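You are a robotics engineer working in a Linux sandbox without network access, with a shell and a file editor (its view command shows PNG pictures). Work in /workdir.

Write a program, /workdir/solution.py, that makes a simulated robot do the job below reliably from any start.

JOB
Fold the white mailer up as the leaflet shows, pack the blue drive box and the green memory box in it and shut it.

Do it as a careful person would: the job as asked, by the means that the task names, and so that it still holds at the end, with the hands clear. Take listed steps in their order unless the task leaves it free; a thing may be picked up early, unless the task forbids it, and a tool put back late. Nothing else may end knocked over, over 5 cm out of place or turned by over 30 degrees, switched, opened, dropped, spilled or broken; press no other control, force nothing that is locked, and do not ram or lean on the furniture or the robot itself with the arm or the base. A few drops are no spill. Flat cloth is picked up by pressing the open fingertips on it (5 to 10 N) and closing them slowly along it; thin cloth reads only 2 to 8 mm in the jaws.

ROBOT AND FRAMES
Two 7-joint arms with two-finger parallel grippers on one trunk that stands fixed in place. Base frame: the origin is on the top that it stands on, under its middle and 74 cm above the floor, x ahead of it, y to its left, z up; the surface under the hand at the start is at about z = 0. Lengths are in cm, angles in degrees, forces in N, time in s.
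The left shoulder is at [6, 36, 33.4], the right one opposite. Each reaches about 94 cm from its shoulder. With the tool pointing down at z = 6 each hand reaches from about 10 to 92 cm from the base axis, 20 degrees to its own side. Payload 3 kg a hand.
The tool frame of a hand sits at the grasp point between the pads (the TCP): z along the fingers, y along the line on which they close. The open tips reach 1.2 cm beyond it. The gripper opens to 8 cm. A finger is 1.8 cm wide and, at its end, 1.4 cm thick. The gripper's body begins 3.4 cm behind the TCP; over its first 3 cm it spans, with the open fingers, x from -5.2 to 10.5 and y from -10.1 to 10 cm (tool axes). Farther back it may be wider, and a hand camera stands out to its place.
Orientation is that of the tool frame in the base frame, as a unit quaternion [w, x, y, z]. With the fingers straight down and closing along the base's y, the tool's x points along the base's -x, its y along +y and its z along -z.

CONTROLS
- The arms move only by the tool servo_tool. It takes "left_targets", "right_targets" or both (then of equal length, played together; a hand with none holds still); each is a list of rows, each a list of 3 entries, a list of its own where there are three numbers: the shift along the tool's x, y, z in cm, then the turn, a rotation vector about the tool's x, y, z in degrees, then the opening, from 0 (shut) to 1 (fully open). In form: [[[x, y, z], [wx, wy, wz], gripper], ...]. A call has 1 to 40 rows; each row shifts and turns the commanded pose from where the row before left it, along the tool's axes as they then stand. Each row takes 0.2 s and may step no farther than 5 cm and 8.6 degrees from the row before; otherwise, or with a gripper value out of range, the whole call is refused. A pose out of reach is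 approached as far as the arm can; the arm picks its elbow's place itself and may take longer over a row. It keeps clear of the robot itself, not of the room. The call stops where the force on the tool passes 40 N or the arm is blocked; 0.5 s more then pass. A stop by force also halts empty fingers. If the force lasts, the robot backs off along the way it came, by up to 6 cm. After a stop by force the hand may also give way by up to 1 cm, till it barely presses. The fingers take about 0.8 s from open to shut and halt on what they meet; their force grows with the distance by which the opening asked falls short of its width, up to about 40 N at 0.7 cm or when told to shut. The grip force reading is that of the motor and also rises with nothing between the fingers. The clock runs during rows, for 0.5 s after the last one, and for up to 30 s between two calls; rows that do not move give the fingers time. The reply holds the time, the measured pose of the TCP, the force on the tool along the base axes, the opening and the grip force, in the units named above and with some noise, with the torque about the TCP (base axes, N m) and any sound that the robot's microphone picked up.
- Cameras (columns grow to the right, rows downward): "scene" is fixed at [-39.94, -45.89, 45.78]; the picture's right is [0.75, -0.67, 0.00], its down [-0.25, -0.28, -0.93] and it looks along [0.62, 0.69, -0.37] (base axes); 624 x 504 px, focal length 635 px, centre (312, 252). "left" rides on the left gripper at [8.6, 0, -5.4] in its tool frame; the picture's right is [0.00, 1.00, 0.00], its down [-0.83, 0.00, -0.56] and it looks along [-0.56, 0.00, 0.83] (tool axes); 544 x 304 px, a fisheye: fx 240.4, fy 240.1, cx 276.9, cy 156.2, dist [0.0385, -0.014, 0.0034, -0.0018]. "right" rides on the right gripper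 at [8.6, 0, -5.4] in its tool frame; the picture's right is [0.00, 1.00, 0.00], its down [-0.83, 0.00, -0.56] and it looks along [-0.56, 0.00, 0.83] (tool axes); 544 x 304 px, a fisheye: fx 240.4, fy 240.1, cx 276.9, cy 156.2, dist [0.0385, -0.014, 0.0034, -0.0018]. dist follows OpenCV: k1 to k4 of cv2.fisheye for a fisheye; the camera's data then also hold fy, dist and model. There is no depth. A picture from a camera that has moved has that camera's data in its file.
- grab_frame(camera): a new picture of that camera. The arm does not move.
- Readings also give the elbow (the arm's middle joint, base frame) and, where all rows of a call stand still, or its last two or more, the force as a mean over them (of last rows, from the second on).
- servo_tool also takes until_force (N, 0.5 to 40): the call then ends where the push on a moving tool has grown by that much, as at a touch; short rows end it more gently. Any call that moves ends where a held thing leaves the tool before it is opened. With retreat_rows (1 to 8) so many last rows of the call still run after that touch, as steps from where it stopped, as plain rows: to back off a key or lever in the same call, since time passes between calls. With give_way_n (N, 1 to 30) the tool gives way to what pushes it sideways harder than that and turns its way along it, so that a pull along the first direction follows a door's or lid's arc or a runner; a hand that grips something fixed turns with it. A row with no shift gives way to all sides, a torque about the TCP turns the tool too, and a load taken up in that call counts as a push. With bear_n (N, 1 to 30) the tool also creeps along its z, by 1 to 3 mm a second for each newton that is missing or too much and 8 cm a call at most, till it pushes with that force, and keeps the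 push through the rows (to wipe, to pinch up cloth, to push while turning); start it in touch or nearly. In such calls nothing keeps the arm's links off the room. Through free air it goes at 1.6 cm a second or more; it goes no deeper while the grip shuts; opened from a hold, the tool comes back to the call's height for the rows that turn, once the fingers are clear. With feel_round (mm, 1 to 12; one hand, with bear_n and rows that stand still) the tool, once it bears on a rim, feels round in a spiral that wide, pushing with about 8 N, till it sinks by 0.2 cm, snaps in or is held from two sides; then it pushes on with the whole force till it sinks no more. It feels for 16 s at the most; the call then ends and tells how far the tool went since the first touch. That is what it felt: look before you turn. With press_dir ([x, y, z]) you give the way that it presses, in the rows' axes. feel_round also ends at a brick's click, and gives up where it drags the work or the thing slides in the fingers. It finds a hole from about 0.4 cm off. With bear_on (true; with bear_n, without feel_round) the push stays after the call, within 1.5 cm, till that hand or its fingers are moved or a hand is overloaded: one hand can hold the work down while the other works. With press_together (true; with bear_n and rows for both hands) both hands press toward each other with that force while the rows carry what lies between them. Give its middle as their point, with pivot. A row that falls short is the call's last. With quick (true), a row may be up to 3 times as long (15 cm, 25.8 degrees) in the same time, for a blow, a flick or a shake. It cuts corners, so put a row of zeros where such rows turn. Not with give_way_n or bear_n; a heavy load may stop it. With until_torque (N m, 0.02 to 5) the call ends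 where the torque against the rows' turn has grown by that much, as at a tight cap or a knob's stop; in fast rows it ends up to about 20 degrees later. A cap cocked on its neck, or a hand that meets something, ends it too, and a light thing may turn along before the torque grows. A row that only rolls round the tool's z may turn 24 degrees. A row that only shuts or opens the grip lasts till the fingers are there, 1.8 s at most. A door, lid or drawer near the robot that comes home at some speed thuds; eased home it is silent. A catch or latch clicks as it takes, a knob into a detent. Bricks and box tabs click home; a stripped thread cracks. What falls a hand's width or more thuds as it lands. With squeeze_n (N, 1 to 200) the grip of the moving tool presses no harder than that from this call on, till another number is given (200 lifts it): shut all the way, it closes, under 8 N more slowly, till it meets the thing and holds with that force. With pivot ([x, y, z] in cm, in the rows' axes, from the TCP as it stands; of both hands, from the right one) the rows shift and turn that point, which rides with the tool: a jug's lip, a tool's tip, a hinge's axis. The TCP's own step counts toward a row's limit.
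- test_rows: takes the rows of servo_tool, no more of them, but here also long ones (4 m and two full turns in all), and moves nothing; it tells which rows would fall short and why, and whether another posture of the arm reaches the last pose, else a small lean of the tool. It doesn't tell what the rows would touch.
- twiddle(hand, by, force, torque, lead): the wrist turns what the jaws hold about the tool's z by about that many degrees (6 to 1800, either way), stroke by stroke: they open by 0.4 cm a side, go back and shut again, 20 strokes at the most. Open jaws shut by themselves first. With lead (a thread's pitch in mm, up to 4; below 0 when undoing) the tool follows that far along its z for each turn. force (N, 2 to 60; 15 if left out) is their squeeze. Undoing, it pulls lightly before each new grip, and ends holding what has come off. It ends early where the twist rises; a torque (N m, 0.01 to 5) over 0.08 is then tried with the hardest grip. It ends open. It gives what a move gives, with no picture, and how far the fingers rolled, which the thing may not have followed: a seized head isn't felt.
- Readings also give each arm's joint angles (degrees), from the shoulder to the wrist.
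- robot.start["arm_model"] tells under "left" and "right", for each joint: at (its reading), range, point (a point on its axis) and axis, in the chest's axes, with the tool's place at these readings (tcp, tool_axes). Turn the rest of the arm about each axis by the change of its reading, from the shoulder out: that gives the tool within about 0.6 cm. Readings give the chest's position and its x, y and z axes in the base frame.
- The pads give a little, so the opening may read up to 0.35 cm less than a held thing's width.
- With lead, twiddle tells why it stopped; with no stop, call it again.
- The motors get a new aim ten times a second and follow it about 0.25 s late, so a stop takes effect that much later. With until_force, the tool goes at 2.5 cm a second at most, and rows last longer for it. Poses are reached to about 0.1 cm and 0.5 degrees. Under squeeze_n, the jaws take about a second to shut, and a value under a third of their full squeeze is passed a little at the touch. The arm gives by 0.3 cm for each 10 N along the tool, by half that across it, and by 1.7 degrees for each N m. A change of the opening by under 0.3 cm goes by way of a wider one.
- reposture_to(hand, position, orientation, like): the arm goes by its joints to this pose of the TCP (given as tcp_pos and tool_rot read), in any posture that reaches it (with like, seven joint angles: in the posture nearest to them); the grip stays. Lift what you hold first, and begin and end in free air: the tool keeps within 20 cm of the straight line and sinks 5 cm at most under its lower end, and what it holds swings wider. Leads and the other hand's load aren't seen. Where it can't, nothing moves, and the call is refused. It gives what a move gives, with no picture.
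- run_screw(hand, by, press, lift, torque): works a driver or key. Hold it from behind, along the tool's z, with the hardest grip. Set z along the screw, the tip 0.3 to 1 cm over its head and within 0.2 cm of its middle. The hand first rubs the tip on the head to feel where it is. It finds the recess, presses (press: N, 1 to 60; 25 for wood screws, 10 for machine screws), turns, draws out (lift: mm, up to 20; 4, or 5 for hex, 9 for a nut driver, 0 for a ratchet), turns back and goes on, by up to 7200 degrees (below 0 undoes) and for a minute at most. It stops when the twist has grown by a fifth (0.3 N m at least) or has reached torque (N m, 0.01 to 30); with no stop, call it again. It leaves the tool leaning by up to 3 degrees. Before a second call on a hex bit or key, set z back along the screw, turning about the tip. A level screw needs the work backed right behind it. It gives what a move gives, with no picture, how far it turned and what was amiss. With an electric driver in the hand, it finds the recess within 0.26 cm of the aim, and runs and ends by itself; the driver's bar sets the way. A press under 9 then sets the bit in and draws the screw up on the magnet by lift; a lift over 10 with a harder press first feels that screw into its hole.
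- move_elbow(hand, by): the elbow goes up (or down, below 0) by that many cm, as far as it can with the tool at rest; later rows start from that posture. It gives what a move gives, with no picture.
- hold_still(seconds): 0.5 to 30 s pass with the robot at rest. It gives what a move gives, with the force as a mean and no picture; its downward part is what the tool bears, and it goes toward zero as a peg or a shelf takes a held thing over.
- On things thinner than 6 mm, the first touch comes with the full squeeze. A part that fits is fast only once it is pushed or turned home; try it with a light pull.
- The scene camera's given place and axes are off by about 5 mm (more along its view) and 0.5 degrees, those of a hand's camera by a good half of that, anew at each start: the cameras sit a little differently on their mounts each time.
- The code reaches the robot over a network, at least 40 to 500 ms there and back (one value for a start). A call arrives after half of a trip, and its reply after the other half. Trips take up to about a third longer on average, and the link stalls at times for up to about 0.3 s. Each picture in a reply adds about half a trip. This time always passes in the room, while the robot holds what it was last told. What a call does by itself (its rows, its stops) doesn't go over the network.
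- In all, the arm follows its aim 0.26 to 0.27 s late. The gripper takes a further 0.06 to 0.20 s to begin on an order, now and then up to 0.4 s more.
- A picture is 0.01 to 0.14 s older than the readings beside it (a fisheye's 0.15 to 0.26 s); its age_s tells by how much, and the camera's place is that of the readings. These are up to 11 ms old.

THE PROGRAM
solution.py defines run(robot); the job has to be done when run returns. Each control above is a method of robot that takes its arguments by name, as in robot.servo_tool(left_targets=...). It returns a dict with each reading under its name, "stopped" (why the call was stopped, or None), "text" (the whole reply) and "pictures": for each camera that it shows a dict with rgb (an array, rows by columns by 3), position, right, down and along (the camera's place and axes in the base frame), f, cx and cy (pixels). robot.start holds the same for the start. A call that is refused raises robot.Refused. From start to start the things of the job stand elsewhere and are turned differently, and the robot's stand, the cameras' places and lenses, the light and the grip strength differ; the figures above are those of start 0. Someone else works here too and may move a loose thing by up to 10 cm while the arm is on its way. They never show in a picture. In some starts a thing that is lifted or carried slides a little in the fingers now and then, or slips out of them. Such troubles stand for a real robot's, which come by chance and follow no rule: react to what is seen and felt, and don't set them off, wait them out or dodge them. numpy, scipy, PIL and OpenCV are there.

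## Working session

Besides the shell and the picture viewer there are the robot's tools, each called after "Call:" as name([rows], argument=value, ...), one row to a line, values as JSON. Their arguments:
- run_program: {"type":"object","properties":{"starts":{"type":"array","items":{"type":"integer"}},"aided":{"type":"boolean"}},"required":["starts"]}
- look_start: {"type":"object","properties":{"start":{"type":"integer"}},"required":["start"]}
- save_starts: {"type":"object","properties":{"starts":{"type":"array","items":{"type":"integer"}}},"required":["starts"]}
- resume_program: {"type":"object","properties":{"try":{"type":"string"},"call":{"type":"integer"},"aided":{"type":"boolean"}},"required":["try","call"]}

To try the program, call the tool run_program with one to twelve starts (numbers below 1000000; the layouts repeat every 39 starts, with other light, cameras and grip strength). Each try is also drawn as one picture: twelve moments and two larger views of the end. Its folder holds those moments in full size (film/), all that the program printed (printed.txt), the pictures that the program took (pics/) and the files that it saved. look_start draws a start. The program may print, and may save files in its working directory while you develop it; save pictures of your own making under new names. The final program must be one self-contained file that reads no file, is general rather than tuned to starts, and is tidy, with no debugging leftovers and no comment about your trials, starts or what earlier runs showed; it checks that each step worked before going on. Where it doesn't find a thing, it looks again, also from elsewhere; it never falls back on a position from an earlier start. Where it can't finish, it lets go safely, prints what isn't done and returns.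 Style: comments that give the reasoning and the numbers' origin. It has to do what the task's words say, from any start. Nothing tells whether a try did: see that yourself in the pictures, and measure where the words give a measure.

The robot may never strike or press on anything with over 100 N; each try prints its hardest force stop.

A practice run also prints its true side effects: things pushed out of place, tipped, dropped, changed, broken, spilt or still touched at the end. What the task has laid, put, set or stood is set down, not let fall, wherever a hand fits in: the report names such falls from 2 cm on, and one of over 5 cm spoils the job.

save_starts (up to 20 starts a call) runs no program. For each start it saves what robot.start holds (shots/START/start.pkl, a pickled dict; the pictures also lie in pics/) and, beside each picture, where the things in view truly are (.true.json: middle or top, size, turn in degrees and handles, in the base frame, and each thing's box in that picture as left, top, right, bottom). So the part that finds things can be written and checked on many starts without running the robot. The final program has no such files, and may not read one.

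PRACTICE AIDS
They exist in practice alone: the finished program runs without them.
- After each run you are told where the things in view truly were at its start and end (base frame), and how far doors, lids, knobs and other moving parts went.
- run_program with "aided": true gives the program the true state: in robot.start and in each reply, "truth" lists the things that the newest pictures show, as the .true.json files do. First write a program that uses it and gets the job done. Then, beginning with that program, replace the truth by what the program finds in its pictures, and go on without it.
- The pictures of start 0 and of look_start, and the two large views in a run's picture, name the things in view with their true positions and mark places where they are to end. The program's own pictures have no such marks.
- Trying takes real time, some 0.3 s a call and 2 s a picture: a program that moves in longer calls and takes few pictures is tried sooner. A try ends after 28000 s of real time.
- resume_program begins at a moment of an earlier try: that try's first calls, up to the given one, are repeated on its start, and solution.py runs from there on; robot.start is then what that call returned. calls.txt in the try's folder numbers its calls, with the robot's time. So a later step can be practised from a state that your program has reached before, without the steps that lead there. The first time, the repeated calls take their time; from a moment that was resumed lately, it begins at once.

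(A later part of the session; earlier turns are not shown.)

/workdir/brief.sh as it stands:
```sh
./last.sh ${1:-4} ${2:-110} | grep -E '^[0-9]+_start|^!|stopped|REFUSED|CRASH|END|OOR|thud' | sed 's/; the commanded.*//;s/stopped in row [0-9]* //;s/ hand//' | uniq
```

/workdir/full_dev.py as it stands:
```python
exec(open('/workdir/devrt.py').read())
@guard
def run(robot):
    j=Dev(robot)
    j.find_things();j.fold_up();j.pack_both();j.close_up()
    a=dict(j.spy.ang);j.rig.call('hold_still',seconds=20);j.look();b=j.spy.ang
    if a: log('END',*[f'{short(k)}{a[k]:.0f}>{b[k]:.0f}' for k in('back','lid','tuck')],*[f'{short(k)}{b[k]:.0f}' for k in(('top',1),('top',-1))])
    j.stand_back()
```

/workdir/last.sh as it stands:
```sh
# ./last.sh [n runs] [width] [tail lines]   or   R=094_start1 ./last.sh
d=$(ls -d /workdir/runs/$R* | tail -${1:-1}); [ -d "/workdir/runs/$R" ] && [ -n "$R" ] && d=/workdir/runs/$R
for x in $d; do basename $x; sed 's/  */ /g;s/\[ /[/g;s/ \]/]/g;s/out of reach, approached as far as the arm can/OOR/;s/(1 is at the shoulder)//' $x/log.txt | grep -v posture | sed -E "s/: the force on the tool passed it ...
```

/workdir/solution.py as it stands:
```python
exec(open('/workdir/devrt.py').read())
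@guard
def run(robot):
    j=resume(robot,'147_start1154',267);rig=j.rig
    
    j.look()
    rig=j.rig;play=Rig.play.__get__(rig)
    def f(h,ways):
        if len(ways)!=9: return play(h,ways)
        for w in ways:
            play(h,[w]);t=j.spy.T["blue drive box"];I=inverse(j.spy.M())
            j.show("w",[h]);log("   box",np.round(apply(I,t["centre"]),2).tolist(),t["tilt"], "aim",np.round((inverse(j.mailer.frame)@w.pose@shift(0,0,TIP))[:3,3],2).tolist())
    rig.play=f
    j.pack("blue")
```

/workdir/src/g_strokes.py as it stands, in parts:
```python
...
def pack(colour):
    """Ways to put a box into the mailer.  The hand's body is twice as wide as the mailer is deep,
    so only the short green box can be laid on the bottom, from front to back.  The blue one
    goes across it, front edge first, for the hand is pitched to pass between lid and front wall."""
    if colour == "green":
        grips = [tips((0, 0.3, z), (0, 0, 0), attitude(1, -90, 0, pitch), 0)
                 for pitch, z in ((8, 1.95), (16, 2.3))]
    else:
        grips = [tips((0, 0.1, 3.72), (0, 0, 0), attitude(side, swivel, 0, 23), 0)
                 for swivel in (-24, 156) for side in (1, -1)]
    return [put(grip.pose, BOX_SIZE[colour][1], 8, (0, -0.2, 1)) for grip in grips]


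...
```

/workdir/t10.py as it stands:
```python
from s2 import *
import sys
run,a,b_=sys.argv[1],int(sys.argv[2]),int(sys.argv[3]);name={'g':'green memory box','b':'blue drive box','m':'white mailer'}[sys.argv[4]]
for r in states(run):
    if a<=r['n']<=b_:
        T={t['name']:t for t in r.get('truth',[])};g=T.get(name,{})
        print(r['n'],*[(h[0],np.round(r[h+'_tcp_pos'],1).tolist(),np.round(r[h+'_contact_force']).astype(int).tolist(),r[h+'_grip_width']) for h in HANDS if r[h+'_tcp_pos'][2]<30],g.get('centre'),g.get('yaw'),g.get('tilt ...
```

Call:
resume_program(try="147_start1154", call=267, aided=true)

```text
start 1154: the program ran to its end; ended at 855 s after 23 calls; force stops 0; side effects: none; picture: runs/149_start1154/film.png
truly, at the start (base frame, cm): white mailer middle [13.1, 10.4, 0.2], turned -86.0 degrees; blue drive box middle [28.4, 35.5, 0.8], turned 110.0 degrees; white mailer inside top [13.5, 10.4, 0.3], turned -86.0 degrees; green memory box middle [13.9, -18.6, 0.8], turned 28.0 degrees; mailer leaflet middle [51.4, 18.2, 13.3], turned -97.0 degrees; white mailer tuck flap middle [37.4, 12.0, 0.2], turned to -0.0 degrees (shut 90.0, open 0.0); white mailer left lid wing middle [29.0, 21.3, 0.2], turned to 0.0 degrees (shut 90.0, open 0.0); insulating tape middle [66.0, -21.0, 1.0], turned -90.0 degrees; white mailer left back ear middle [20.6, 21.8, 0.2], turned to 0.0 degrees (shut 90.0, open 0.0); white mailer right lid wing middle [30.3, 1.7, 0.2], turned to 0.0 degrees (shut 90.0, open 0.0); white mailer left inner wall middle [11.9, 28.7, 0.2], turned to 0.0 degrees (shut 90.0, open 0.0); white mailer lid middle [29.6, 11.5, 0.2], turned to -0.0 degrees (shut 90.0, open 0.0); white mailer left wall top middle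 [12.1, 25.5, 0.2], turned to 0.0 degrees (shut 90.0, open 0.0)
truly, at the end (base frame, cm): white mailer middle [27.1, 4.7, 0.2], turned 109.0 degrees; blue drive box middle [26.6, 4.8, 2.7], turned -93.0 degrees; white mailer inside top [26.8, 4.6, 0.3], turned 109.0 degrees; green memory box middle [26.9, 4.6, 1.1], turned 20.0 degrees; white mailer tuck flap middle [19.7, 2.2, 19.0], turned to 0.0 degrees (shut 90.0, open 0.0); white mailer lid middle [20.7, 2.5, 11.2], turned to -1.5 degrees (shut 90.0, open 0.0); white mailer left lid wing middle [24.0, -6.8, 11.3], turned to 0.2 degrees (shut 90.0, open 0.0); white mailer left wall top middle [29.9, -3.3, 6.1], turned to 86.5 degrees (shut 90.0, open 0.0); white mailer right lid wing middle [17.5, 11.8, 11.3], turned to 0.2 degrees (shut 90.0, open 0.0); white mailer right wall top middle [24.3, 12.8, 6.1], turned to 89.2 degrees (shut 90.0, open 0.0); white mailer left inner wall middle [29.8, -3.0, 3.2], turned to 92.8 degrees (shut 90.0, open 0.0); white mailer left outer wall middle [30.0, -3.6, 3.1], turned to 89.5 degrees (shut 90.0, open 0.0); white mailer front wall middle [32.5, 6.6, 3.1], turned to 83.6 degrees (shut 90.0, open 0.0); white mailer back wall middle [21.7, 2.9, 3.1], turned to 83.7 degrees (shut 90.0, open 0.0); white mailer right inner wall middle [24.5, 12.4, 3.2], turned to 90.1 degrees (shut 90.0, open 0.0); white mailer right front ear middle [27.5, 13.9, 3.2], turned to 89.4 degrees (shut 90.0, open 0.0)
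truly, parts that move: white mailer tuck flap turns from 90 (shut) to 0 (open) degrees: -0 at the start, -0 to -0 on the way, 0 at the end; white mailer left lid wing turns from 90 (shut) to 0 (open) degrees: 0 at the start, 0 to 0.2 on the way, 0.2 at the end; white mailer left back ear turns from 90 (shut) to 0 (open) degrees: 0 at the start, 0 to 89.4 on the way, 89.4 at the end; white mailer right lid wing turns from 90 (shut) to 0 (open) degrees: 0 at the start, 0 to 0.2 on the way, 0.2 at the end; white mailer left inner wall turns from 90 (shut) to 0 (open) degrees: 0 at the start, 0 to 92.8 on the way, 92.8 at the end; white mailer lid turns from 90 (shut) to 0 (open) degrees: -0 at the start, -2.7 to -0 on the way, -1.5 at the end; white mailer left wall top turns from 90 (shut) to 0 (open) degrees: 0 at the start, 0 to 86.5 on the way, 86.5 at the end; white mailer right wall top turns from 90 (shut) to 0 (open) degrees: 89.2 at the start, 89.2 to 89.2 on the way, 89.2 at the end
```

```bash
cd /workdir && ./last.sh 1 150
```

```text
149_start1154
269 t804 see [26.8 4.8 108.5] |
269 <transfer blue L2.1 tilt0 [37. 36. 134.] [27. 5. 108.]
279 w l:[0. -1.5 11.8] F[-0. -1. -0.] w4.3 lt86 li93
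 box [0.45, -1.51, 11.6] 24 aim [-0.0, -1.5, 11.72]
280 w l:[0. -1.5 11.8] F[-0. -1. -0.] w4.3 
 box [0.45, -1.51, 11.6] 24 aim [-0.0, -1.5, 11.72]
281 w l:[0. -0.1 5.] F[1. -1. -1.] w4.3
 box [0.41, -0.03, 4.7] 24 aim [-0.0, -0.14, 4.92]
282 w l:[-0.1 0.1 4.1] F[2. 1. 6.] w4.3 
 box [0.35, 0.1, 3.9] 23 aim [-0.0, 0.08, 3.82]
283 w l:[-0.1 0.1 4.2] F[-1. -0. 1.] w5.2 [-0.3 -0.5 -0.5] tilt1 
 box [0.28, 0.54, 2.8] 1 aim [-0.0, 0.08, 3.82]
284 w l:[-0.1 0.1 4.2] F[0. 1. 1.] w5.2 [-0.3 -0.5 -0.5] tilt1 
 box [0.28, 0.54, 2.8] 1 aim [-0.0, 0.08, 3.82]
285 w l:[-0.1 0.1 4.2] F[-0. -0. 1.] w5.2 [-0.3 -0.5 -0.5] tilt1 
 box [0.28, 0.54, 2.8] 1 aim [-0.0, 0.08, 3.82]
286 w l:[-0.1 0.1 4.2] F[0. -1. 0.] w5.2 [-0.3 -0.5 -0.5] tilt1 
 box [0.28, 0.54, 2.8] 1 aim [-0.0, 0.08, 3.82]
287 w l:[0. -1.4 11.8] F[1. 0. -1.] w5.2 
 box [0.26, 0.44, 2.7] 0 aim [-0.0, -1.5, 11.72]
290 t855 L2.1 see [27.1 4.7 109.] |
```

```bash
cd /workdir && sed -i 's/(0, 0.1, 3.72)/(0, 0.1, 3.85)/' src/g_strokes.py && cp full_dev.py solution.py
```

```text
(no output)
```

Call:
run_program(starts=[1165,1166,1167,1168,1169,1170,1171,1172,1173,1174,1175,1176], aided=true)

```text
start 1165: the program ran to its end; ended at 1013 s after 320 calls; force stops 1, the hardest at 40 N; side effects: none; picture: runs/150_start1165/film.png
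truly, at the start (base frame, cm): white mailer middle [33.5, 14.9, 0.2], turned 94.0 degrees; blue drive box middle [19.7, -19.3, 0.8], turned -175.0 degrees; white mailer inside top [33.1, 14.9, 0.3], turned 94.0 degrees; green memory box middle [30.6, 44.5, 0.8], turned 71.0 degrees; white mailer right inner wall middle [32.0, 33.1, 0.2], turned to 0.0 degrees (shut 90.0, open 0.0); white mailer right front ear middle [40.8, 26.4, 0.2], turned to -0.0 degrees (shut 90.0, open 0.0); white mailer right wall top middle [32.3, 29.9, 0.2], turned to 0.0 degrees (shut 90.0, open 0.0); white mailer right outer wall middle [32.5, 26.6, 0.2], turned to -0.0 degrees (shut 90.0, open 0.0); white mailer left front ear middle [42.5, 4.7, 0.2], turned to -0.0 degrees (shut 90.0, open 0.0); white mailer right back ear middle [24.4, 25.1, 0.2], turned to 0.0 degrees (shut 90.0, open 0.0); white mailer front wall middle [41.8, 15.5, 0.2], turned to 0.0 degrees (shut 90.0, open 0.0); white mailer left inner wall middle [34.9, -3.4, 0.2], turned to 0.0 degrees (shut 90.0, open 0.0); white mailer left wall top middle [34.6, -0.2, 0.2], turned to 0.0 degrees (shut 90.0, open 0.0)
truly, at the end (base frame, cm): white mailer middle [27.9, -9.9, 0.2], turned 60.0 degrees; white mailer left wall top middle [23.6, -17.2, 6.1], turned to 85.4 degrees (shut 90.0, open 0.0); white mailer left front ear middle [26.4, -18.9, 3.2], turned to 89.4 degrees (shut 90.0, open 0.0); white mailer left outer wall middle [23.4, -17.5, 3.1], turned to 89.5 degrees (shut 90.0, open 0.0); white mailer left inner wall middle [23.7, -16.9, 3.2], turned to 93.8 degrees (shut 90.0, open 0.0); white mailer left lid wing middle [23.4, -16.2, 3.8], turned to 90.4 degrees (shut 90.0, open 0.0)
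truly, parts that move: white mailer right inner wall turns from 90 (shut) to 0 (open) degrees: 0 at the start, -0.1 to 105.5 on the way, 90.2 at the end; white mailer right front ear turns from 90 (shut) to 0 (open) degrees: -0 at the start, -0 to 140.3 on the way, 89.4 at the end; white mailer right wall top turns from 90 (shut) to 0 (open) degrees: 0 at the start, 0 to 98.2 on the way, 89.1 at the end; white mailer right outer wall turns from 90 (shut) to 0 (open) degrees: -0 at the start, -0 to 90.5 on the way, 89.5 at the end; white mailer left front ear turns from 90 (shut) to 0 (open) degrees: -0 at the start, -0 to 143.1 on the way, 89.4 at the end; white mailer right back ear turns from 90 (shut) to 0 (open) degrees: 0 at the start, 0 to 145.4 on the way, 89.4 at the end; white mailer front wall turns from 90 (shut) to 0 (open) degrees: 0 at the start, 0 to 88.6 on the way, 83.9 at the end; white mailer left inner wall turns from 90 (shut) to 0 (open) degrees: 0 at the start, 0 to 110.6 on the way, 93.8 at the end

start 1166: the program ran to its end; ended at 976 s after 355 calls; force stops 0; side effects: none; picture: runs/150_start1166/film.png
truly, at the start (base frame, cm): white mailer middle [9.6, -17.6, 0.2], turned -77.0 degrees; blue drive box middle [22.2, 11.6, 0.8], turned -131.0 degrees; white mailer inside top [10.0, -17.5, 0.3], turned -77.0 degrees; green memory box middle [27.1, -41.7, 0.8], turned 152.0 degrees; mailer leaflet middle [53.3, -13.8, 13.3], turned -104.0 degrees; white mailer tuck flap middle [33.3, -12.0, 0.2], turned to -0.0 degrees (shut 90.0, open 0.0); white mailer right lid wing middle [28.1, -23.4, 0.2], turned to 0.0 degrees (shut 90.0, open 0.0); mug middle [63.0, -65.0, 4.8], turned -50.0 degrees; white mailer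 right back ear middle [20.1, -26.3, 0.2], turned to 0.0 degrees (shut 90.0, open 0.0); white mailer right inner wall middle [13.9, -35.4, 0.2], turned to 0.0 degrees (shut 90.0, open 0.0); insulating tape middle [66.0, -51.0, 1.0], turned -90.0 degrees; white mailer right wall top middle [13.1, -32.3, 0.2], turned to 0.0 degrees (shut 90.0, open 0.0); white mailer right outer wall middle [12.4, -29.1, 0.2], turned to -0.0 degrees (shut 90.0, open 0.0)
truly, at the end (base frame, cm): white mailer middle [27.8, -9.9, 0.2], turned 59.0 degrees; white mailer left wall top middle [23.4, -17.2, 6.1], turned to 84.2 degrees (shut 90.0, open 0.0); white mailer left lid wing middle [23.9, -16.4, 3.9], turned to 92.1 degrees (shut 90.0, open 0.0); white mailer left outer wall middle [23.2, -17.5, 3.1], turned to 89.5 degrees (shut 90.0, open 0.0); white mailer left inner wall middle [23.6, -16.8, 3.2], turned to 95.1 degrees (shut 90.0, open 0.0)
truly, parts that move: white mailer tuck flap turns from 90 (shut) to 0 (open) degrees: -0 at the start, -0 to 101.9 on the way, 90.2 at the end; white mailer right lid wing turns from 90 (shut) to 0 (open) degrees: 0 at the start, 0 to 161.5 on the way, 92.9 at the end; white mailer right back ear turns from 90 (shut) to 0 (open) degrees: 0 at the start, 0 to 142.1 on the way, 89.5 at the end; white mailer right inner wall turns from 90 (shut) to 0 (open) degrees: 0 at the start, -1.2 to 110.7 on the way, 89.9 at the end; white mailer right wall top turns from 90 (shut) to 0 (open) degrees: 0 at the start, 0 to 97.1 on the way, 89.4 at the end; white mailer right outer wall turns from 90 (shut) to 0 (open) degrees: -0 at the start, -0 to 90.5 on the way, 89.5 at the end; white mailer left lid wing turns from 90 (shut) to 0 (open) degrees: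 0 at the start, -1.3 to 161.1 on the way, 92.1 at the end; white mailer left inner wall turns from 90 (shut) to 0 (open) degrees: 0 at the start, 0 to 110.2 on the way, 95.1 at the end

start 1167: the program ran to its end; ended at 997 s after 340 calls; force stops 0; side effects: none; picture: runs/150_start1167/film.png
truly, at the start (base frame, cm): white mailer middle [23.2, -10.6, 0.2], turned 78.0 degrees; blue drive box middle [28.5, -40.4, 0.8], turned -138.0 degrees; white mailer inside top [22.8, -10.5, 0.3], turned 78.0 degrees; green memory box middle [19.2, 21.4, 0.8], turned -157.0 degrees; white mailer right front ear middle [33.4, -1.7, 0.2], turned to -0.0 degrees (shut 90.0, open 0.0); white mailer right inner wall middle [26.9, 7.3, 0.2], turned to 0.0 degrees (shut 90.0, open 0.0); white mailer right wall top middle [26.2, 4.1, 0.2], turned to 0.0 degrees (shut 90.0, open 0.0); white mailer front wall middle [31.3, -12.3, 0.2], turned to 0.0 degrees (shut 90.0, open 0.0); white mailer right outer wall middle [25.6, 0.9, 0.2], turned to -0.0 degrees (shut 90.0, open 0.0); white mailer left front ear middle [29.0, -22.9, 0.2], turned to -0.0 degrees (shut 90.0, open 0.0)
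truly, at the end (base frame, cm): white mailer left wall top middle [23.5, -17.3, 6.1], turned to 85.5 degrees (shut 90.0, open 0.0); white mailer left outer wall middle [23.4, -17.5, 3.1], turned to 89.5 degrees (shut 90.0, open 0.0); white mailer left lid wing middle [23.9, -16.5, 3.8], turned to 90.5 degrees (shut 90.0, open 0.0); white mailer left inner wall middle [23.7, -16.9, 3.2], turned to 93.8 degrees (shut 90.0, open 0.0)
truly, parts that move: white mailer right front ear turns from 90 (shut) to 0 (open) degrees: -0 at the start, -0 to 143.5 on the way, 89.4 at the end; white mailer right inner wall turns from 90 (shut) to 0 (open) degrees: 0 at the start, 0 to 106.9 on the way, 89.7 at the end; white mailer right wall top turns from 90 (shut) to 0 (open) degrees: 0 at the start, 0 to 97.8 on the way, 89.6 at the end; white mailer front wall turns from 90 (shut) to 0 (open) degrees: 0 at the start, 0 to 87.4 on the way, 84 at the end; white mailer right outer wall turns from 90 (shut) to 0 (open) degrees: -0 at the start, -0 to 90.4 on the way, 89.5 at the end; white mailer left front ear turns from 90 (shut) to 0 (open) degrees: -0 at the start, -0 to 143.8 on the way, 89.4 at the end; white mailer left inner wall turns from 90 (shut) to 0 (open) degrees: 0 at the start, 0 to 108.9 on the way, 93.8 at the end; white mailer left wall top turns from 90 (shut) to 0 (open) degrees: 0 at the start, -0.7 to 90.5 on the way, 85.5 at the end

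start 1168: the program ran to its end; ended at 1000 s after 361 calls; force stops 1, the hardest at 40 N; side effects: none; picture: runs/150_start1168/film.png
truly, at the start (base frame, cm): white mailer middle [21.1, 6.5, 0.2], turned 111.0 degrees; blue drive box middle [28.4, -33.5, 0.8], turned -17.0 degrees; white mailer inside top [20.7, 6.3, 0.3], turned 111.0 degrees; green memory box middle [28.4, 27.3, 0.8], turned -2.0 degrees; white mailer right front ear middle [24.9, 19.5, 0.2], turned to -0.0 degrees (shut 90.0, open 0.0)
truly, at the end (base frame, cm): white mailer middle [27.9, -9.9, 0.2], turned 60.0 degrees; white mailer left wall top middle [23.6, -17.3, 6.1], turned to 83.0 degrees (shut 90.0, open 0.0); white mailer left outer wall middle [23.5, -17.6, 3.1], turned to 89.6 degrees (shut 90.0, open 0.0); white mailer left lid wing middle [24.1, -16.5, 3.9], turned to 94.2 degrees (shut 90.0, open 0.0); white mailer left inner wall middle [23.8, -17.0, 3.2], turned to 96.2 degrees (shut 90.0, open 0.0)
truly, parts that move: white mailer right front ear turns from 90 (shut) to 0 (open) degrees: -0 at the start, -0 to 143 on the way, 89.4 at the end; white mailer right inner wall turns from 90 (shut) to 0 (open) degrees: 0 at the start, 0 to 108.8 on the way, 90.5 at the end; white mailer right outer wall turns from 90 (shut) to 0 (open) degrees: -0 at the start, -0 to 90.4 on the way, 89.5 at the end; white mailer right wall top turns from 90 (shut) to 0 (open) degrees: 0 at the start, 0 to 98 on the way, 88.8 at the end; white mailer right back ear turns from 90 (shut) to 0 (open) degrees: 0 at the start, 0 to 142.1 on the way, 89.5 at the end; white mailer front wall turns from 90 (shut) to 0 (open) degrees: 0 at the start, -0.1 to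 87.3 on the way, 83.9 at the end; white mailer back wall turns from 90 (shut) to 0 (open) degrees: -0 at the start, -0.1 to 91.9 on the way, 91.2 at the end; white mailer right lid wing turns from 90 (shut) to 0 (open) degrees: 0 at the start, 0 to 160.9 on the way, 92.6 at the end

start 1169: the program ran to its end; ended at 1070 s after 418 calls; force stops 0; side effects: none; picture: runs/150_start1169/film.png
truly, at the start (base frame, cm): white mailer middle [12.8, 14.6, 0.2], turned -78.0 degrees; blue drive box middle [31.8, 48.7, 0.8], turned 89.0 degrees; white mailer inside top [13.2, 14.7, 0.3], turned -78.0 degrees; green memory box middle [12.5, -17.7, 0.8], turned 125.0 degrees; mailer leaflet middle [50.0, 16.8, 13.3], turned -88.0 degrees; white mailer left lid wing middle [26.9, 27.7, 0.2], turned to 0.0 degrees (shut 90.0, open 0.0); white mailer tuck flap middle [36.6, 19.7, 0.2], turned to -0.0 degrees (shut 90.0, open 0.0); white mailer right lid wing middle [31.1, 8.5, 0.2], turned to 0.0 degrees (shut 90.0, open 0.0); white mailer left back ear middle [18.5, 26.9, 0.2], turned to 0.0 degrees (shut 90.0, open 0.0); white mailer lid middle [29.0, 18.1, 0.2], turned to -0.0 degrees (shut 90.0, open 0.0); insulating tape middle [66.0, -21.0, 1.0], turned -90.0 degrees; white mailer left inner wall middle [8.9, 32.5, 0.2], turned to 0.0 degrees (shut 90.0, open 0.0); white mailer left wall top middle [9.6, 29.3, 0.2], turned to 0.0 degrees (shut 90.0, open 0.0); white mailer right back ear middle [23.1, 5.7, 0.2], turned to 0.0 degrees (shut 90.0, open 0.0)
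truly, at the end (base frame, cm): white mailer left wall top middle [26.2, -18.5, 6.1], turned to 89.1 degrees (shut 90.0, open 0.0); white mailer left outer wall middle [26.3, -18.9, 3.1], turned to 89.5 degrees (shut 90.0, open 0.0); white mailer left lid wing middle [26.0, -17.7, 4.0], turned to 91.9 degrees (shut 90.0, open 0.0); white mailer left inner wall middle [26.1, -18.2, 3.2], turned to 90.2 degrees (shut 90.0, open 0.0); mailer leaflet middle [50.0, 16.8, 13.3], turned -88.0 degrees
truly, parts that move: white mailer left lid wing turns from 90 (shut) to 0 (open) degrees: 0 at the start, -0.5 to 162.6 on the way, 91.9 at the end; white mailer tuck flap turns from 90 (shut) to 0 (open) degrees: -0 at the start, -0 to 100.1 on the way, 90.9 at the end; white mailer right lid wing turns from 90 (shut) to 0 (open) degrees: 0 at the start, 0 to 162.1 on the way, 93.2 at the end; white mailer left back ear turns from 90 (shut) to 0 (open) degrees: 0 at the start, 0 to 142.8 on the way, 89.5 at the end; white mailer lid turns from 90 (shut) to 0 (open) degrees: -0 at the start, -2.5 to 87.9 on the way, 87.9 at the end; white mailer left inner wall turns from 90 (shut) to 0 (open) degrees: 0 at the start, 0 to 111.4 on the way, 90.2 at the end; white mailer left wall top turns from 90 (shut) to 0 (open) degrees: 0 at the start, -0.7 to 90.3 on the way, 89.1 at the end; white mailer right back ear turns from 90 (shut) to 0 (open) degrees: 0 at the start, 0 to 143 on the way, 89.5 at the end

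start 1170: the program ran to its end; ended at 977 s after 374 calls; force stops 0; side effects: none; picture: runs/150_start1170/film.png
truly, at the start (base frame, cm): white mailer middle [13.5, 19.3, 0.2], turned -109.0 degrees; blue drive box middle [24.1, 49.5, 0.8], turned 151.0 degrees; white mailer inside top [13.8, 19.2, 0.3], turned -109.0 degrees; green memory box middle [25.5, -16.9, 0.8], turned 48.0 degrees; mailer leaflet middle [51.1, 16.1, 13.3], turned -82.0 degrees; white mailer tuck flap middle [36.5, 11.5, 0.2], turned to -0.0 degrees (shut 90.0, open 0.0); white mailer lid middle [29.1, 14.0, 0.2], turned to -0.0 degrees (shut 90.0, open 0.0); white mailer right lid wing middle [26.0, 4.7, 0.2], turned to 0.0 degrees (shut 90.0, open 0.0); white mailer left lid wing middle [32.4, 23.3, 0.2], turned to 0.0 degrees (shut 90.0, open 0.0); white mailer back wall middle [21.4, 16.6, 0.2], turned to -0.0 degrees (shut 90.0, open 0.0); white mailer right back ear middle [17.7, 6.4, 0.2], turned to 0.0 degrees (shut 90.0, open 0.0); white mailer left back ear middle [24.7, 27.0, 0.2], turned to 0.0 degrees (shut 90.0, open 0.0); insulating tape middle [66.0, -21.0, 1.0], turned -90.0 degrees
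truly, at the end (base frame, cm): white mailer left wall top middle [25.9, -18.2, 6.1], turned to 88.9 degrees (shut 90.0, open 0.0); white mailer left outer wall middle [26.0, -18.5, 3.1], turned to 89.5 degrees (shut 90.0, open 0.0); white mailer left lid wing middle [25.3, -17.4, 3.9], turned to 92.2 degrees (shut 90.0, open 0.0); white mailer left inner wall middle [25.8, -17.8, 3.2], turned to 90.4 degrees (shut 90.0, open 0.0); mailer leaflet middle [51.1, 16.1, 13.3], turned -82.0 degrees
truly, parts that move: white mailer tuck flap turns from 90 (shut) to 0 (open) degrees: -0 at the start, -0 to 101.1 on the way, 85.2 at the end; white mailer lid turns from 90 (shut) to 0 (open) degrees: -0 at the start, -1.6 to 93.2 on the way, 93.2 at the end; white mailer right lid wing turns from 90 (shut) to 0 (open) degrees: 0 at the start, 0 to 157.8 on the way, 90.6 at the end; white mailer left lid wing turns from 90 (shut) to 0 (open) degrees: 0 at the start, -0.9 to 160.8 on the way, 92.2 at the end; white mailer back wall turns from 90 (shut) to 0 (open) degrees: -0 at the start, -0.3 to 88.9 on the way, 86.7 at the end; white mailer right back ear turns from 90 (shut) to 0 (open) degrees: 0 at the start, 0 to 142.3 on the way, 89.4 at the end; white mailer left back ear turns from 90 (shut) to 0 (open) degrees: 0 at the start, 0 to 142.5 on the way, 89.4 at the end; white mailer left inner wall turns from 90 (shut) to 0 (open) degrees: 0 at the start, 0 to 110.1 on the way, 90.4 at the end

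start 1171: the program ran to its end; ended at 899 s after 318 calls; force stops 0; side effects: none; picture: runs/150_start1171/film.png
truly, at the start (base frame, cm): white mailer middle [28.5, -1.3, 0.2], turned 86.0 degrees; blue drive box middle [25.2, -33.9, 0.8], turned 27.0 degrees; white mailer inside top [28.1, -1.3, 0.3], turned 86.0 degrees; green memory box middle [11.7, 19.9, 0.8], turned 70.0 degrees; white mailer right front ear middle [37.5, 8.9, 0.2], turned to -0.0 degrees (shut 90.0, open 0.0); white mailer left front ear middle [36.0, -12.7, 0.2], turned to -0.0 degrees (shut 90.0, open 0.0); white mailer left inner wall middle [27.2, -19.6, 0.2], turned to 0.0 degrees (shut 90.0, open 0.0); white mailer left wall top middle [27.5, -16.4, 0.2], turned to 0.0 degrees (shut 90.0, open 0.0); white mailer front wall middle [36.8, -1.9, 0.2], turned to 0.0 degrees (shut 90.0, open 0.0); white mailer left outer wall middle [27.7, -13.1, 0.2], turned to -0.0 degrees (shut 90.0, open 0.0); white mailer right wall top middle [29.6, 13.7, 0.2], turned to 0.0 degrees (shut 90.0, open 0.0); white mailer right inner wall middle [29.8, 16.9, 0.2], turned to 0.0 degrees (shut 90.0, open 0.0); white mailer right outer wall middle [29.4, 10.4, 0.2], turned to -0.0 degrees (shut 90.0, open 0.0); white mailer left back ear middle [19.6, -11.6, 0.2], turned to 0.0 degrees (shut 90.0, open 0.0); white mailer right back ear middle [21.1, 10.1, 0.2], turned to 0.0 degrees (shut 90.0, open 0.0)
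truly, at the end (base frame, cm): white mailer middle [27.7, -9.9, 0.2], turned 60.0 degrees; white mailer left wall top middle [23.5, -17.3, 6.1], turned to 84.8 degrees (shut 90.0, open 0.0); white mailer left lid wing middle [23.9, -16.6, 3.9], turned to 89.9 degrees (shut 90.0, open 0.0); white mailer left outer wall middle [23.3, -17.5, 3.1], turned to 89.5 degrees (shut 90.0, open 0.0); white mailer left inner wall middle [23.7, -16.9, 3.2], turned to 94.5 degrees (shut 90.0, open 0.0)
truly, parts that move: white mailer right front ear turns from 90 (shut) to 0 (open) degrees: -0 at the start, -0 to 142.9 on the way, 89.4 at the end; white mailer left front ear turns from 90 (shut) to 0 (open) degrees: -0 at the start, -0 to 142.2 on the way, 89.4 at the end; white mailer left inner wall turns from 90 (shut) to 0 (open) degrees: 0 at the start, 0 to 109.6 on the way, 94.5 at the end; white mailer left wall top turns from 90 (shut) to 0 (open) degrees: 0 at the start, -0.8 to 89.8 on the way, 84.8 at the end; white mailer front wall turns from 90 (shut) to 0 (open) degrees: 0 at the start, -0.2 to 85.3 on the way, 83.8 at the end; white mailer left outer wall turns from 90 (shut) to 0 (open) degrees: -0 at the start, -0 to 90.4 on the way, 89.5 at the end; white mailer right wall top turns from 90 (shut) to 0 (open) degrees: 0 at the start, 0 to 96.4 on the way, 88.7 at the end; white mailer right inner wall turns from 90 (shut) to 0 (open) degrees: 0 at the start, 0 to 106.9 on the way, 90.6 at the end

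start 1172: the program ran to its end; ended at 1260 s after 422 calls; force stops 3, the hardest at 40 N; side effects: none; picture: runs/150_start1172/film.png
truly, at the start (base frame, cm): white mailer middle [8.0, 16.6, 0.2], turned -52.0 degrees; blue drive box middle [24.2, 47.7, 0.8], turned 112.0 degrees; white mailer inside top [8.3, 16.8, 0.3], turned -52.0 degrees; mailer leaflet middle [45.6, 26.5, 13.3], turned -76.0 degrees; insulating tape middle [61.0, -16.0, 1.0], turned -90.0 degrees; white mailer right lid wing middle [27.2, 19.0, 0.2], turned to 0.0 degrees (shut 90.0, open 0.0)
truly, at the end (base frame, cm): mailer leaflet middle [45.6, 26.5, 13.3], turned -76.0 degrees; white mailer left wall top middle [26.2, -18.1, 6.1], turned to 89.3 degrees (shut 90.0, open 0.0); white mailer left outer wall middle [26.2, -18.4, 3.1], turned to 89.5 degrees (shut 90.0, open 0.0); white mailer left lid wing middle [25.9, -17.2, 3.9], turned to 94.0 degrees (shut 90.0, open 0.0); white mailer left inner wall middle [26.1, -17.7, 3.2], turned to 90.0 degrees (shut 90.0, open 0.0); mug middle [58.0, -30.0, 4.8], turned -50.0 degrees
truly, parts that move: white mailer right lid wing turns from 90 (shut) to 0 (open) degrees: 0 at the start, 0 to 157.2 on the way, 90.5 at the end; white mailer tuck flap turns from 90 (shut) to 0 (open) degrees: -0 at the start, -0 to 102.4 on the way, 89.9 at the end; white mailer left lid wing turns from 90 (shut) to 0 (open) degrees: 0 at the start, -0.6 to 163.1 on the way, 94 at the end; white mailer lid turns from 90 (shut) to 0 (open) degrees: -0 at the start, -1.4 to 89.2 on the way, 89.2 at the end; white mailer right back ear turns from 90 (shut) to 0 (open) degrees: 0 at the start, 0 to 142.3 on the way, 89.5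 at the end; white mailer back wall turns from 90 (shut) to 0 (open) degrees: -0 at the start, -0 to 91.3 on the way, 91.3 at the end; white mailer right outer wall turns from 90 (shut) to 0 (open) degrees: -0 at the start, -0 to 90.4 on the way, 89.5 at the end; white mailer right wall top turns from 90 (shut) to 0 (open) degrees: 0 at the start, 0 to 98.2 on the way, 87.8 at the end

start 1173: the program ran to its end; ended at 1020 s after 362 calls; force stops 0; side effects: none; picture: runs/150_start1173/film.png
truly, at the start (base frame, cm): white mailer middle [13.5, -18.7, 0.2], turned -68.0 degrees; blue drive box middle [15.6, 10.7, 0.8], turned -64.0 degrees; white mailer inside top [13.8, -18.6, 0.3], turned -68.0 degrees; green memory box middle [22.6, -54.1, 0.8], turned -149.0 degrees; mailer leaflet middle [56.3, -14.2, 13.3], turned -97.0 degrees; white mailer tuck flap middle [36.1, -9.8, 0.2], turned to -0.0 degrees (shut 90.0, open 0.0); white mailer right lid wing middle [32.5, -21.8, 0.2], turned to 0.0 degrees (shut 90.0, open 0.0); white mailer lid middle [28.9, -12.6, 0.2], turned to -0.0 degrees (shut 90.0, open 0.0); white mailer left lid wing middle [25.3, -3.5, 0.2], turned to 0.0 degrees (shut 90.0, open 0.0)
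truly, at the end (base frame, cm): white mailer left wall top middle [23.4, -17.3, 6.1], turned to 85.0 degrees (shut 90.0, open 0.0); white mailer left lid wing middle [23.8, -16.6, 3.9], turned to 89.4 degrees (shut 90.0, open 0.0); white mailer left outer wall middle [23.2, -17.6, 3.1], turned to 89.5 degrees (shut 90.0, open 0.0); white mailer left inner wall middle [23.6, -16.9, 3.2], turned to 94.3 degrees (shut 90.0, open 0.0)
truly, parts that move: white mailer tuck flap turns from 90 (shut) to 0 (open) degrees: -0 at the start, -0.3 to 100.5 on the way, 90.5 at the end; white mailer right lid wing turns from 90 (shut) to 0 (open) degrees: 0 at the start, 0 to 159 on the way, 90.8 at the end; white mailer lid turns from 90 (shut) to 0 (open) degrees: -0 at the start, -1.6 to 88.4 on the way, 88.4 at the end; white mailer left lid wing turns from 90 (shut) to 0 (open) degrees: 0 at the start, -0.6 to 156.7 on the way, 89.4 at the end; white mailer right inner wall turns from 90 (shut) to 0 (open) degrees: 0 at the start, 0 to 109.2 on the way, 90.6 at the end; white mailer right wall top turns from 90 (shut) to 0 (open) degrees: 0 at the start, 0 to 98.1 on the way, 88.7 at the end; white mailer right back ear turns from 90 (shut) to 0 (open) degrees: 0 at the start, 0 to 147.7 on the way, 89.5 at the end; white mailer right outer wall turns from 90 (shut) to 0 (open) degrees: -0 at the start, -0 to 90.4 on the way, 89.5 at the end

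start 1174: the program ran to its end; ended at 1008 s after 367 calls; force stops 0; side effects: none; picture: runs/150_start1174/film.png
truly, at the start (base frame, cm): white mailer middle [8.1, -15.8, 0.2], turned -90.0 degrees; blue drive box middle [23.2, 14.7, 0.8], turned 58.0 degrees; white mailer inside top [8.5, -15.8, 0.3], turned -90.0 degrees; green memory box middle [25.0, -37.7, 0.8], turned 111.0 degrees; mailer leaflet middle [52.1, -8.4, 13.3], turned -91.0 degrees; white mailer right lid wing middle [24.6, -25.7, 0.2], turned to 0.0 degrees (shut 90.0, open 0.0); white mailer right back ear middle [16.2, -26.7, 0.2], turned to 0.0 degrees (shut 90.0, open 0.0); white mailer tuck flap middle [32.4, -15.9, 0.2], turned to -0.0 degrees (shut 90.0, open 0.0); white mailer lid middle [24.6, -15.8, 0.2], turned to -0.0 degrees (shut 90.0, open 0.0); mug middle [63.0, -55.0, 4.8], turned -50.0 degrees; white mailer right inner wall middle [8.0, -34.1, 0.2], turned to 0.0 degrees (shut 90.0, open 0.0); white mailer right wall top middle [8.0, -30.8, 0.2], turned to 0.0 degrees (shut 90.0, open 0.0); insulating tape middle [66.0, -41.0, 1.0], turned -90.0 degrees; white mailer right outer wall middle [8.0, -27.6, 0.2], turned to -0.0 degrees (shut 90.0, open 0.0); white mailer back wall middle [16.4, -15.8, 0.2], turned to -0.0 degrees (shut 90.0, open 0.0)
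truly, at the end (base frame, cm): white mailer left wall top middle [26.3, -18.3, 6.1], turned to 88.7 degrees (shut 90.0, open 0.0); white mailer left outer wall middle [26.4, -18.7, 3.1], turned to 89.5 degrees (shut 90.0, open 0.0); white mailer left lid wing middle [26.1, -17.4, 3.9], turned to 93.7 degrees (shut 90.0, open 0.0); white mailer left inner wall middle [26.2, -18.0, 3.2], turned to 90.6 degrees (shut 90.0, open 0.0)
truly, parts that move: white mailer right lid wing turns from 90 (shut) to 0 (open) degrees: 0 at the start, 0 to 161.2 on the way, 92.3 at the end; white mailer right back ear turns from 90 (shut) to 0 (open) degrees: 0 at the start, 0 to 142.2 on the way, 89.5 at the end; white mailer tuck flap turns from 90 (shut) to 0 (open) degrees: -0 at the start, -0 to 101.2 on the way, 90.2 at the end; white mailer lid turns from 90 (shut) to 0 (open) degrees: -0 at the start, -2.4 to 88.8 on the way, 88.8 at the end; white mailer right inner wall turns from 90 (shut) to 0 (open) degrees: 0 at the start, 0 to 108.7 on the way, 91 at the end; white mailer right wall top turns from 90 (shut) to 0 (open) degrees: 0 at the start, 0 to 98.1 on the way, 88.3 at the end; white mailer right outer wall turns from 90 (shut) to 0 (open) degrees: -0 at the start, -0 to 90.3 on the way, 89.5 at the end; white mailer back wall turns from 90 (shut) to 0 (open) degrees: -0 at the start, -0 to 91.3 on the way, 91.2 at the end

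start 1175: the program ran to its end; ended at 1065 s after 385 calls; force stops 0; side effects: none; picture: runs/150_start1175/film.png
truly, at the start (base frame, cm): white mailer middle [13.9, -13.8, 0.2], turned -97.0 degrees; blue drive box middle [13.0, 21.9, 0.8], turned 15.0 degrees; white mailer inside top [14.3, -13.8, 0.3], turned -97.0 degrees; green memory box middle [28.5, -46.8, 0.8], turned -138.0 degrees; mailer leaflet middle [50.7, -22.5, 13.3], turned -93.0 degrees; white mailer tuck flap middle [38.1, -16.7, 0.2], turned to -0.0 degrees (shut 90.0, open 0.0); white mailer left lid wing middle [31.6, -6.0, 0.2], turned to 0.0 degrees (shut 90.0, open 0.0); white mailer lid middle [30.4, -15.7, 0.2], turned to -0.0 degrees (shut 90.0, open 0.0)
truly, at the end (base frame, cm): mailer leaflet middle [50.7, -22.5, 13.3], turned -93.0 degrees; white mailer left wall top middle [23.8, -17.0, 6.1], turned to 84.8 degrees (shut 90.0, open 0.0); white mailer left outer wall middle [23.6, -17.2, 3.1], turned to 89.5 degrees (shut 90.0, open 0.0); white mailer left lid wing middle [24.2, -16.1, 3.8], turned to 92.5 degrees (shut 90.0, open 0.0); white mailer left inner wall middle [24.0, -16.6, 3.2], turned to 94.5 degrees (shut 90.0, open 0.0)
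truly, parts that move: white mailer tuck flap turns from 90 (shut) to 0 (open) degrees: -0 at the start, -0 to 102.2 on the way, 89.1 at the end; white mailer left lid wing turns from 90 (shut) to 0 (open) degrees: 0 at the start, 0 to 161 on the way, 92.5 at the end; white mailer lid turns from 90 (shut) to 0 (open) degrees: -0 at the start, -1.5 to 90.2 on the way, 90.2 at the end; white mailer right lid wing turns from 90 (shut) to 0 (open) degrees: 0 at the start, 0 to 161.8 on the way, 93 at the end; white mailer right back ear turns from 90 (shut) to 0 (open) degrees: 0 at the start, 0 to 144.6 on the way, 89.5 at the end; white mailer right inner wall turns from 90 (shut) to 0 (open) degrees: 0 at the start, 0 to 108.2 on the way, 90 at the end; white mailer right wall top turns from 90 (shut) to 0 (open) degrees: 0 at the start, 0 to 98 on the way, 89.3 at the end; white mailer left inner wall turns from 90 (shut) to 0 (open) degrees: 0 at the start, 0 to 109.8 on the way, 94.5 at the end

start 1176: the program ran to its end; ended at 1082 s after 348 calls; force stops 1, the hardest at 40 N; side effects: none; picture: runs/150_start1176/film.png
truly, at the start (base frame, cm): white mailer middle [19.0, 1.6, 0.2], turned 76.0 degrees; blue drive box middle [25.8, -23.5, 0.8], turned -108.0 degrees; white mailer inside top [18.6, 1.7, 0.3], turned 76.0 degrees; green memory box middle [25.4, 30.7, 0.8], turned 142.0 degrees; white mailer left front ear middle [24.4, -10.9, 0.2], turned to -0.0 degrees (shut 90.0, open 0.0); white mailer front wall middle [27.1, -0.4, 0.2], turned to 0.0 degrees (shut 90.0, open 0.0); white mailer right front ear middle [29.6, 10.2, 0.2], turned to -0.0 degrees (shut 90.0, open 0.0); white mailer left outer wall middle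 [16.2, -9.8, 0.2], turned to -0.0 degrees (shut 90.0, open 0.0); white mailer left wall top middle [15.4, -13.0, 0.2], turned to 0.0 degrees (shut 90.0, open 0.0)
truly, at the end (base frame, cm): white mailer left wall top middle [23.5, -16.9, 6.1], turned to 85.6 degrees (shut 90.0, open 0.0); white mailer left lid wing middle [24.0, -16.3, 3.9], turned to 88.9 degrees (shut 90.0, open 0.0); white mailer left outer wall middle [23.4, -17.2, 3.1], turned to 89.5 degrees (shut 90.0, open 0.0); white mailer left inner wall middle [23.7, -16.6, 3.2], turned to 93.7 degrees (shut 90.0, open 0.0)
truly, parts that move: white mailer left front ear turns from 90 (shut) to 0 (open) degrees: -0 at the start, -0 to 144.9 on the way, 89.4 at the end; white mailer front wall turns from 90 (shut) to 0 (open) degrees: 0 at the start, -0.2 to 88.9 on the way, 83.9 at the end; white mailer right front ear turns from 90 (shut) to 0 (open) degrees: -0 at the start, -0 to 143.2 on the way, 89.4 at the end; white mailer left outer wall turns from 90 (shut) to 0 (open) degrees: -0 at the start, -0.1 to 90 on the way, 89.5 at the end; white mailer left wall top turns from 90 (shut) to 0 (open) degrees: 0 at the start, -0.7 to 90.2 on the way, 85.6 at the end; white mailer right inner wall turns from 90 (shut) to 0 (open) degrees: 0 at the start, 0 to 104.6 on the way, 90.3 at the end; white mailer right wall top turns from 90 (shut) to 0 (open) degrees: 0 at the start, 0 to 98.2 on the way, 89.1 at the end; white mailer right outer wall turns from 90 (shut) to 0 (open) degrees: -0 at the start, -0 to 90.4 on the way, 89.5 at the end
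```

```bash
cd /workdir && cp good2.py solution.py && ./brief.sh 12 | cut -c1-170; python3 t11.py 150 150
```

```text
150_start1165
 149>> (right) at 40 N
END B85>85 L95>95 T83>83 rt89 lt85
150_start1166
END B91>91 L89>89 T90>90 rt89 lt84
150_start1167
END B91>91 L90>90 T89>89 rt90 lt86
150_start1168
 44>> (left) at 40 N
! again 324 folding the tuck flap
END B91>91 L89>89 T90>90 rt89 lt83
150_start1169
 39>> (right): the held thing left the tool
! 39 setting the green box aside: (right): the held thing left the tool
 50>> (right): the held thing left the tool
! 50 setting the green box aside: (right): the held thing left the tool
 61>> (right): the held thing left the tool
! 61 setting the green box aside: (right): the held thing left the tool
END B91>91 L88>88 T91>91 rt88 lt89
150_start1170
END B87>87 L93>93 T85>85 rt90 lt89
150_start1171
! 30 setting the blue box aside: the box is not in the jaws
END B91>91 L89>89 T90>90 rt89 lt85
150_start1172
 72>> (left) at 40 N
 74>> (left) at 40 N
 76>> (left) at 40 N
END B91>91 L89>89 T90>90 rt88 lt89
150_start1173
! 262 packing the green box: the box is not in the jaws
END B91>91 L88>88 T90>90 rt89 lt85
150_start1174
END B91>91 L89>89 T90>90 rt88 lt89
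150_start1175
END B91>91 L90>90 T89>89 rt89 lt85
150_start1176
 223>> (left) at 40 N
END B91>91 L88>88 T90>90 rt89 lt86
24
bx [-0.3 -0.3  0.1  0.2  0.3  0.4  0.4]
by [0.2 0.2 0.3 0.5 0.5 0.6 0.6]
ba [-24.  -23.9 -23.  -21.5 -21.   22.   22. ]
bfront [-3.9 -3.9 -3.7 -3.6 -3.5 -3.5 -3.5]
gx [-0.3 -0.3 -0.   0.   0.1  0.2  0.2]
gy [0.1 0.2 0.5 0.6 0.7 0.9 0.9]
ga [-90.  -90.  -90.  -90.  -89.   62.3  89. ]
gfront [-4.3 -4.2 -3.9 -3.8 -3.7 -3.5 -3.5]
B91 20 [  0.2   0.4 -13.2  -3.6   0.    0.6 -89.8  -3.8  91. ]
B85 4 [  0.2   0.6 -22.5  -3.5   0.1   0.7   0.   -3.8  86. ]
```

```bash
cd /workdir && R=150_start1169 ./last.sh 1 150 | head -24; python3 t10.py 150_start1169 36 41 g; python3 t10.py 150_start1169 48 51 g; python3 t10.py 150_start1169 59 62 g; python3 t10.py 150_start1169 70 76 g;  R=150_start1168 ./last.sh 1 150 | tail -9
```

```text
150_start1169
18 found [13. 15. -78.] [32. 49. -92.] [13. -17. -55.]
18 <drag green [13. -17. -55.]
32 <transfer green R2.5 tilt0 [27. -9. -67.] [45. -26. 0.]
 39>> stopped in row 6 (right hand): the held thing left the tool; the commanded pose is now the measured one
! 39 setting the green box aside: stopped in row 6 (right hand): the held thing left the tool; the commanded pose i
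44 <transfer green R2.8 tilt0 [31. -11. -54.] [45. -26. 0.]
 50>> stopped in row 6 (right hand): the held thing left the tool; the commanded pose is now the measured one
! 50 setting the green box aside: stopped in row 6 (right hand): the held thing left the tool; the commanded pose i
55 <transfer green R2.8 tilt0 [36. -15. -36.] [45. -26. 0.]
 61>> stopped in row 3 (right hand): the held thing left the tool; the commanded pose is now the measured one
! 61 setting the green box aside: stopped in row 3 (right hand): the held thing left the tool; the commanded pose i
66 <transfer green R2.8 tilt0 [41. -20. -20.] [45. -26. 0.]
83 t156 L2.8 R2.5 R2.9 R2.9 R3.0 L2.9 see [6.7 -2.1 -82.9] | true [0.3 -0. -0.1] 
93 t180 R2.2 see [9.4 -0. -86.1] | 
109 t225 R2.5 see [9.3 -0.2 -85.9] rbe84 | 
116 t241 L2.6 see [8. 0.2 -89.9] | true [0.3 0.1 -0.1] 
133 t284 L1.7 see [8. 0.4 -90.1] lbe83 | true [0.5 0.1 0.1] 
139 t299 L2.5 see [13. -4. -134.7] | 
145 t321 L2.1 see [12.7 -3.9 -134.] B42 | 
152 t339 L2.8 see [20.5 -5.8 131.8] | true [-0.3 0. 0.2] 
165 t379 R2.2 see [20.5 -5.9 132.1] lfe85 | 
173 t396 L2.9 see [21.9 -5.8 130.3] | 
191 t441 L2.2 see [22. -5.8 130.4] rfe83 | 
36 ('r', [26.6, -9.4, 9.2], [1, 0, 0], 7.98) [26.6, -9.3, 0.8] 115.0 0 
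38 ('r', [26.8, -9.5, 5.4], [0, 0, -1], 4.46) [26.7, -9.3, 4.4] 115.0 0 
39 ('r', [32.9, -12.6, 7.0], [0, 0, 0], 0.01) [31.1, -11.5, 0.8] 128.0 0 stopped in row 6 
40 ('r', [32.9, -12.6, 7.0], [0, 0, 0], 1.49) [31.1, -11.5, 0.8] 128.0 0 
41 ('r', [33.0, -12.6, 9.0], [0, 1, 0], 1.49) [31.1, -11.5, 0.8] 128.0 0 
48 ('r', [31.4, -11.6, 5.3], [1, 0, 0], 4.47) [31.3, -11.5, 4.4] 127.0 0 
49 ('r', [36.0, -14.7, 6.9], [0, 0, 0], 4.47) [35.9, -14.6, 5.9] 142.0 1 
50 ('r', [39.6, -18.1, 7.2], [1, 0, -1], 0.0) [36.3, -15.1, 0.8] 144.0 0 stopped in row 6 
51 ('r', [39.6, -18.1, 7.2], [0, 0, 0], 1.51) [36.3, -15.1, 0.8] 144.0 0 
59 ('r', [36.7, -15.0, 5.2], [-1, 0, 0], 4.46) [36.4, -14.8, 4.3] 144.0 0 
60 ('r', [39.3, -18.0, 6.9], [0, 0, 0], 4.46) [38.9, -17.8, 6.0] 155.0 0 
61 ('r', [42.1, -21.2, 7.2], [0, 0, -1], 0.0) [40.7, -19.8, 0.8] 161.0 0 stopped in row 3 
62 ('r', [42.1, -21.2, 7.2], [0, 0, 0], 1.51) [40.7, -19.8, 0.8] 161.0 0 
70 ('r', [41.0, -19.6, 5.3], [0, 0, 0], 4.45) [40.8, -19.5, 4.4] 161.0 0 
71 ('r', [42.3, -21.4, 6.9], [0, 0, 1], 4.45) [42.0, -21.4, 6.0] 166.0 0 
72 ('r', [43.5, -23.3, 7.0], [1, 0, 0], 4.45) [43.3, -23.3, 6.1] 172.0 0 
73 ('r', [45.0, -26.0, 5.2], [-1, 0, 0], 4.45) [44.7, -26.0, 4.3] 180.0 0 
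74 ('r', [45.1, -26.1, 9.7], [0, 0, 0], 5.26) [44.7, -25.9, 0.8] -180.0 0 
76 [44.7, -25.9, 0.8] -180.0 0 
289 t765 R1.9 see [27.9 9.6 118.9] L3 lw93 | L-1 lt84 li96
298 t788 L2.6 see [27.9 -10. 59.7] | L-1 lt84 li96
312 t828 L2.7 see [27.9 -10. 59.7] rw92 | L-1 lt84 li96
324 t867 R2.5 see [27.8 -9.7 60.3] L5 T13 | L1 lt84 li96 T26
! again 324 folding the tuck flap
337 t903 R2.7 see [27.8 -9.7 60.1] L3 T26 | lt84 li96
355 t968 R1.7 see [27.7 -9.9 59.9] B91 L93 T84 | L89 lt83 li96 T90
360 t996 see [27.7 -9.9 59.9] | L89 lt83 li96 T90
END B91>91 L89>89 T90>90 rt89 lt83
```

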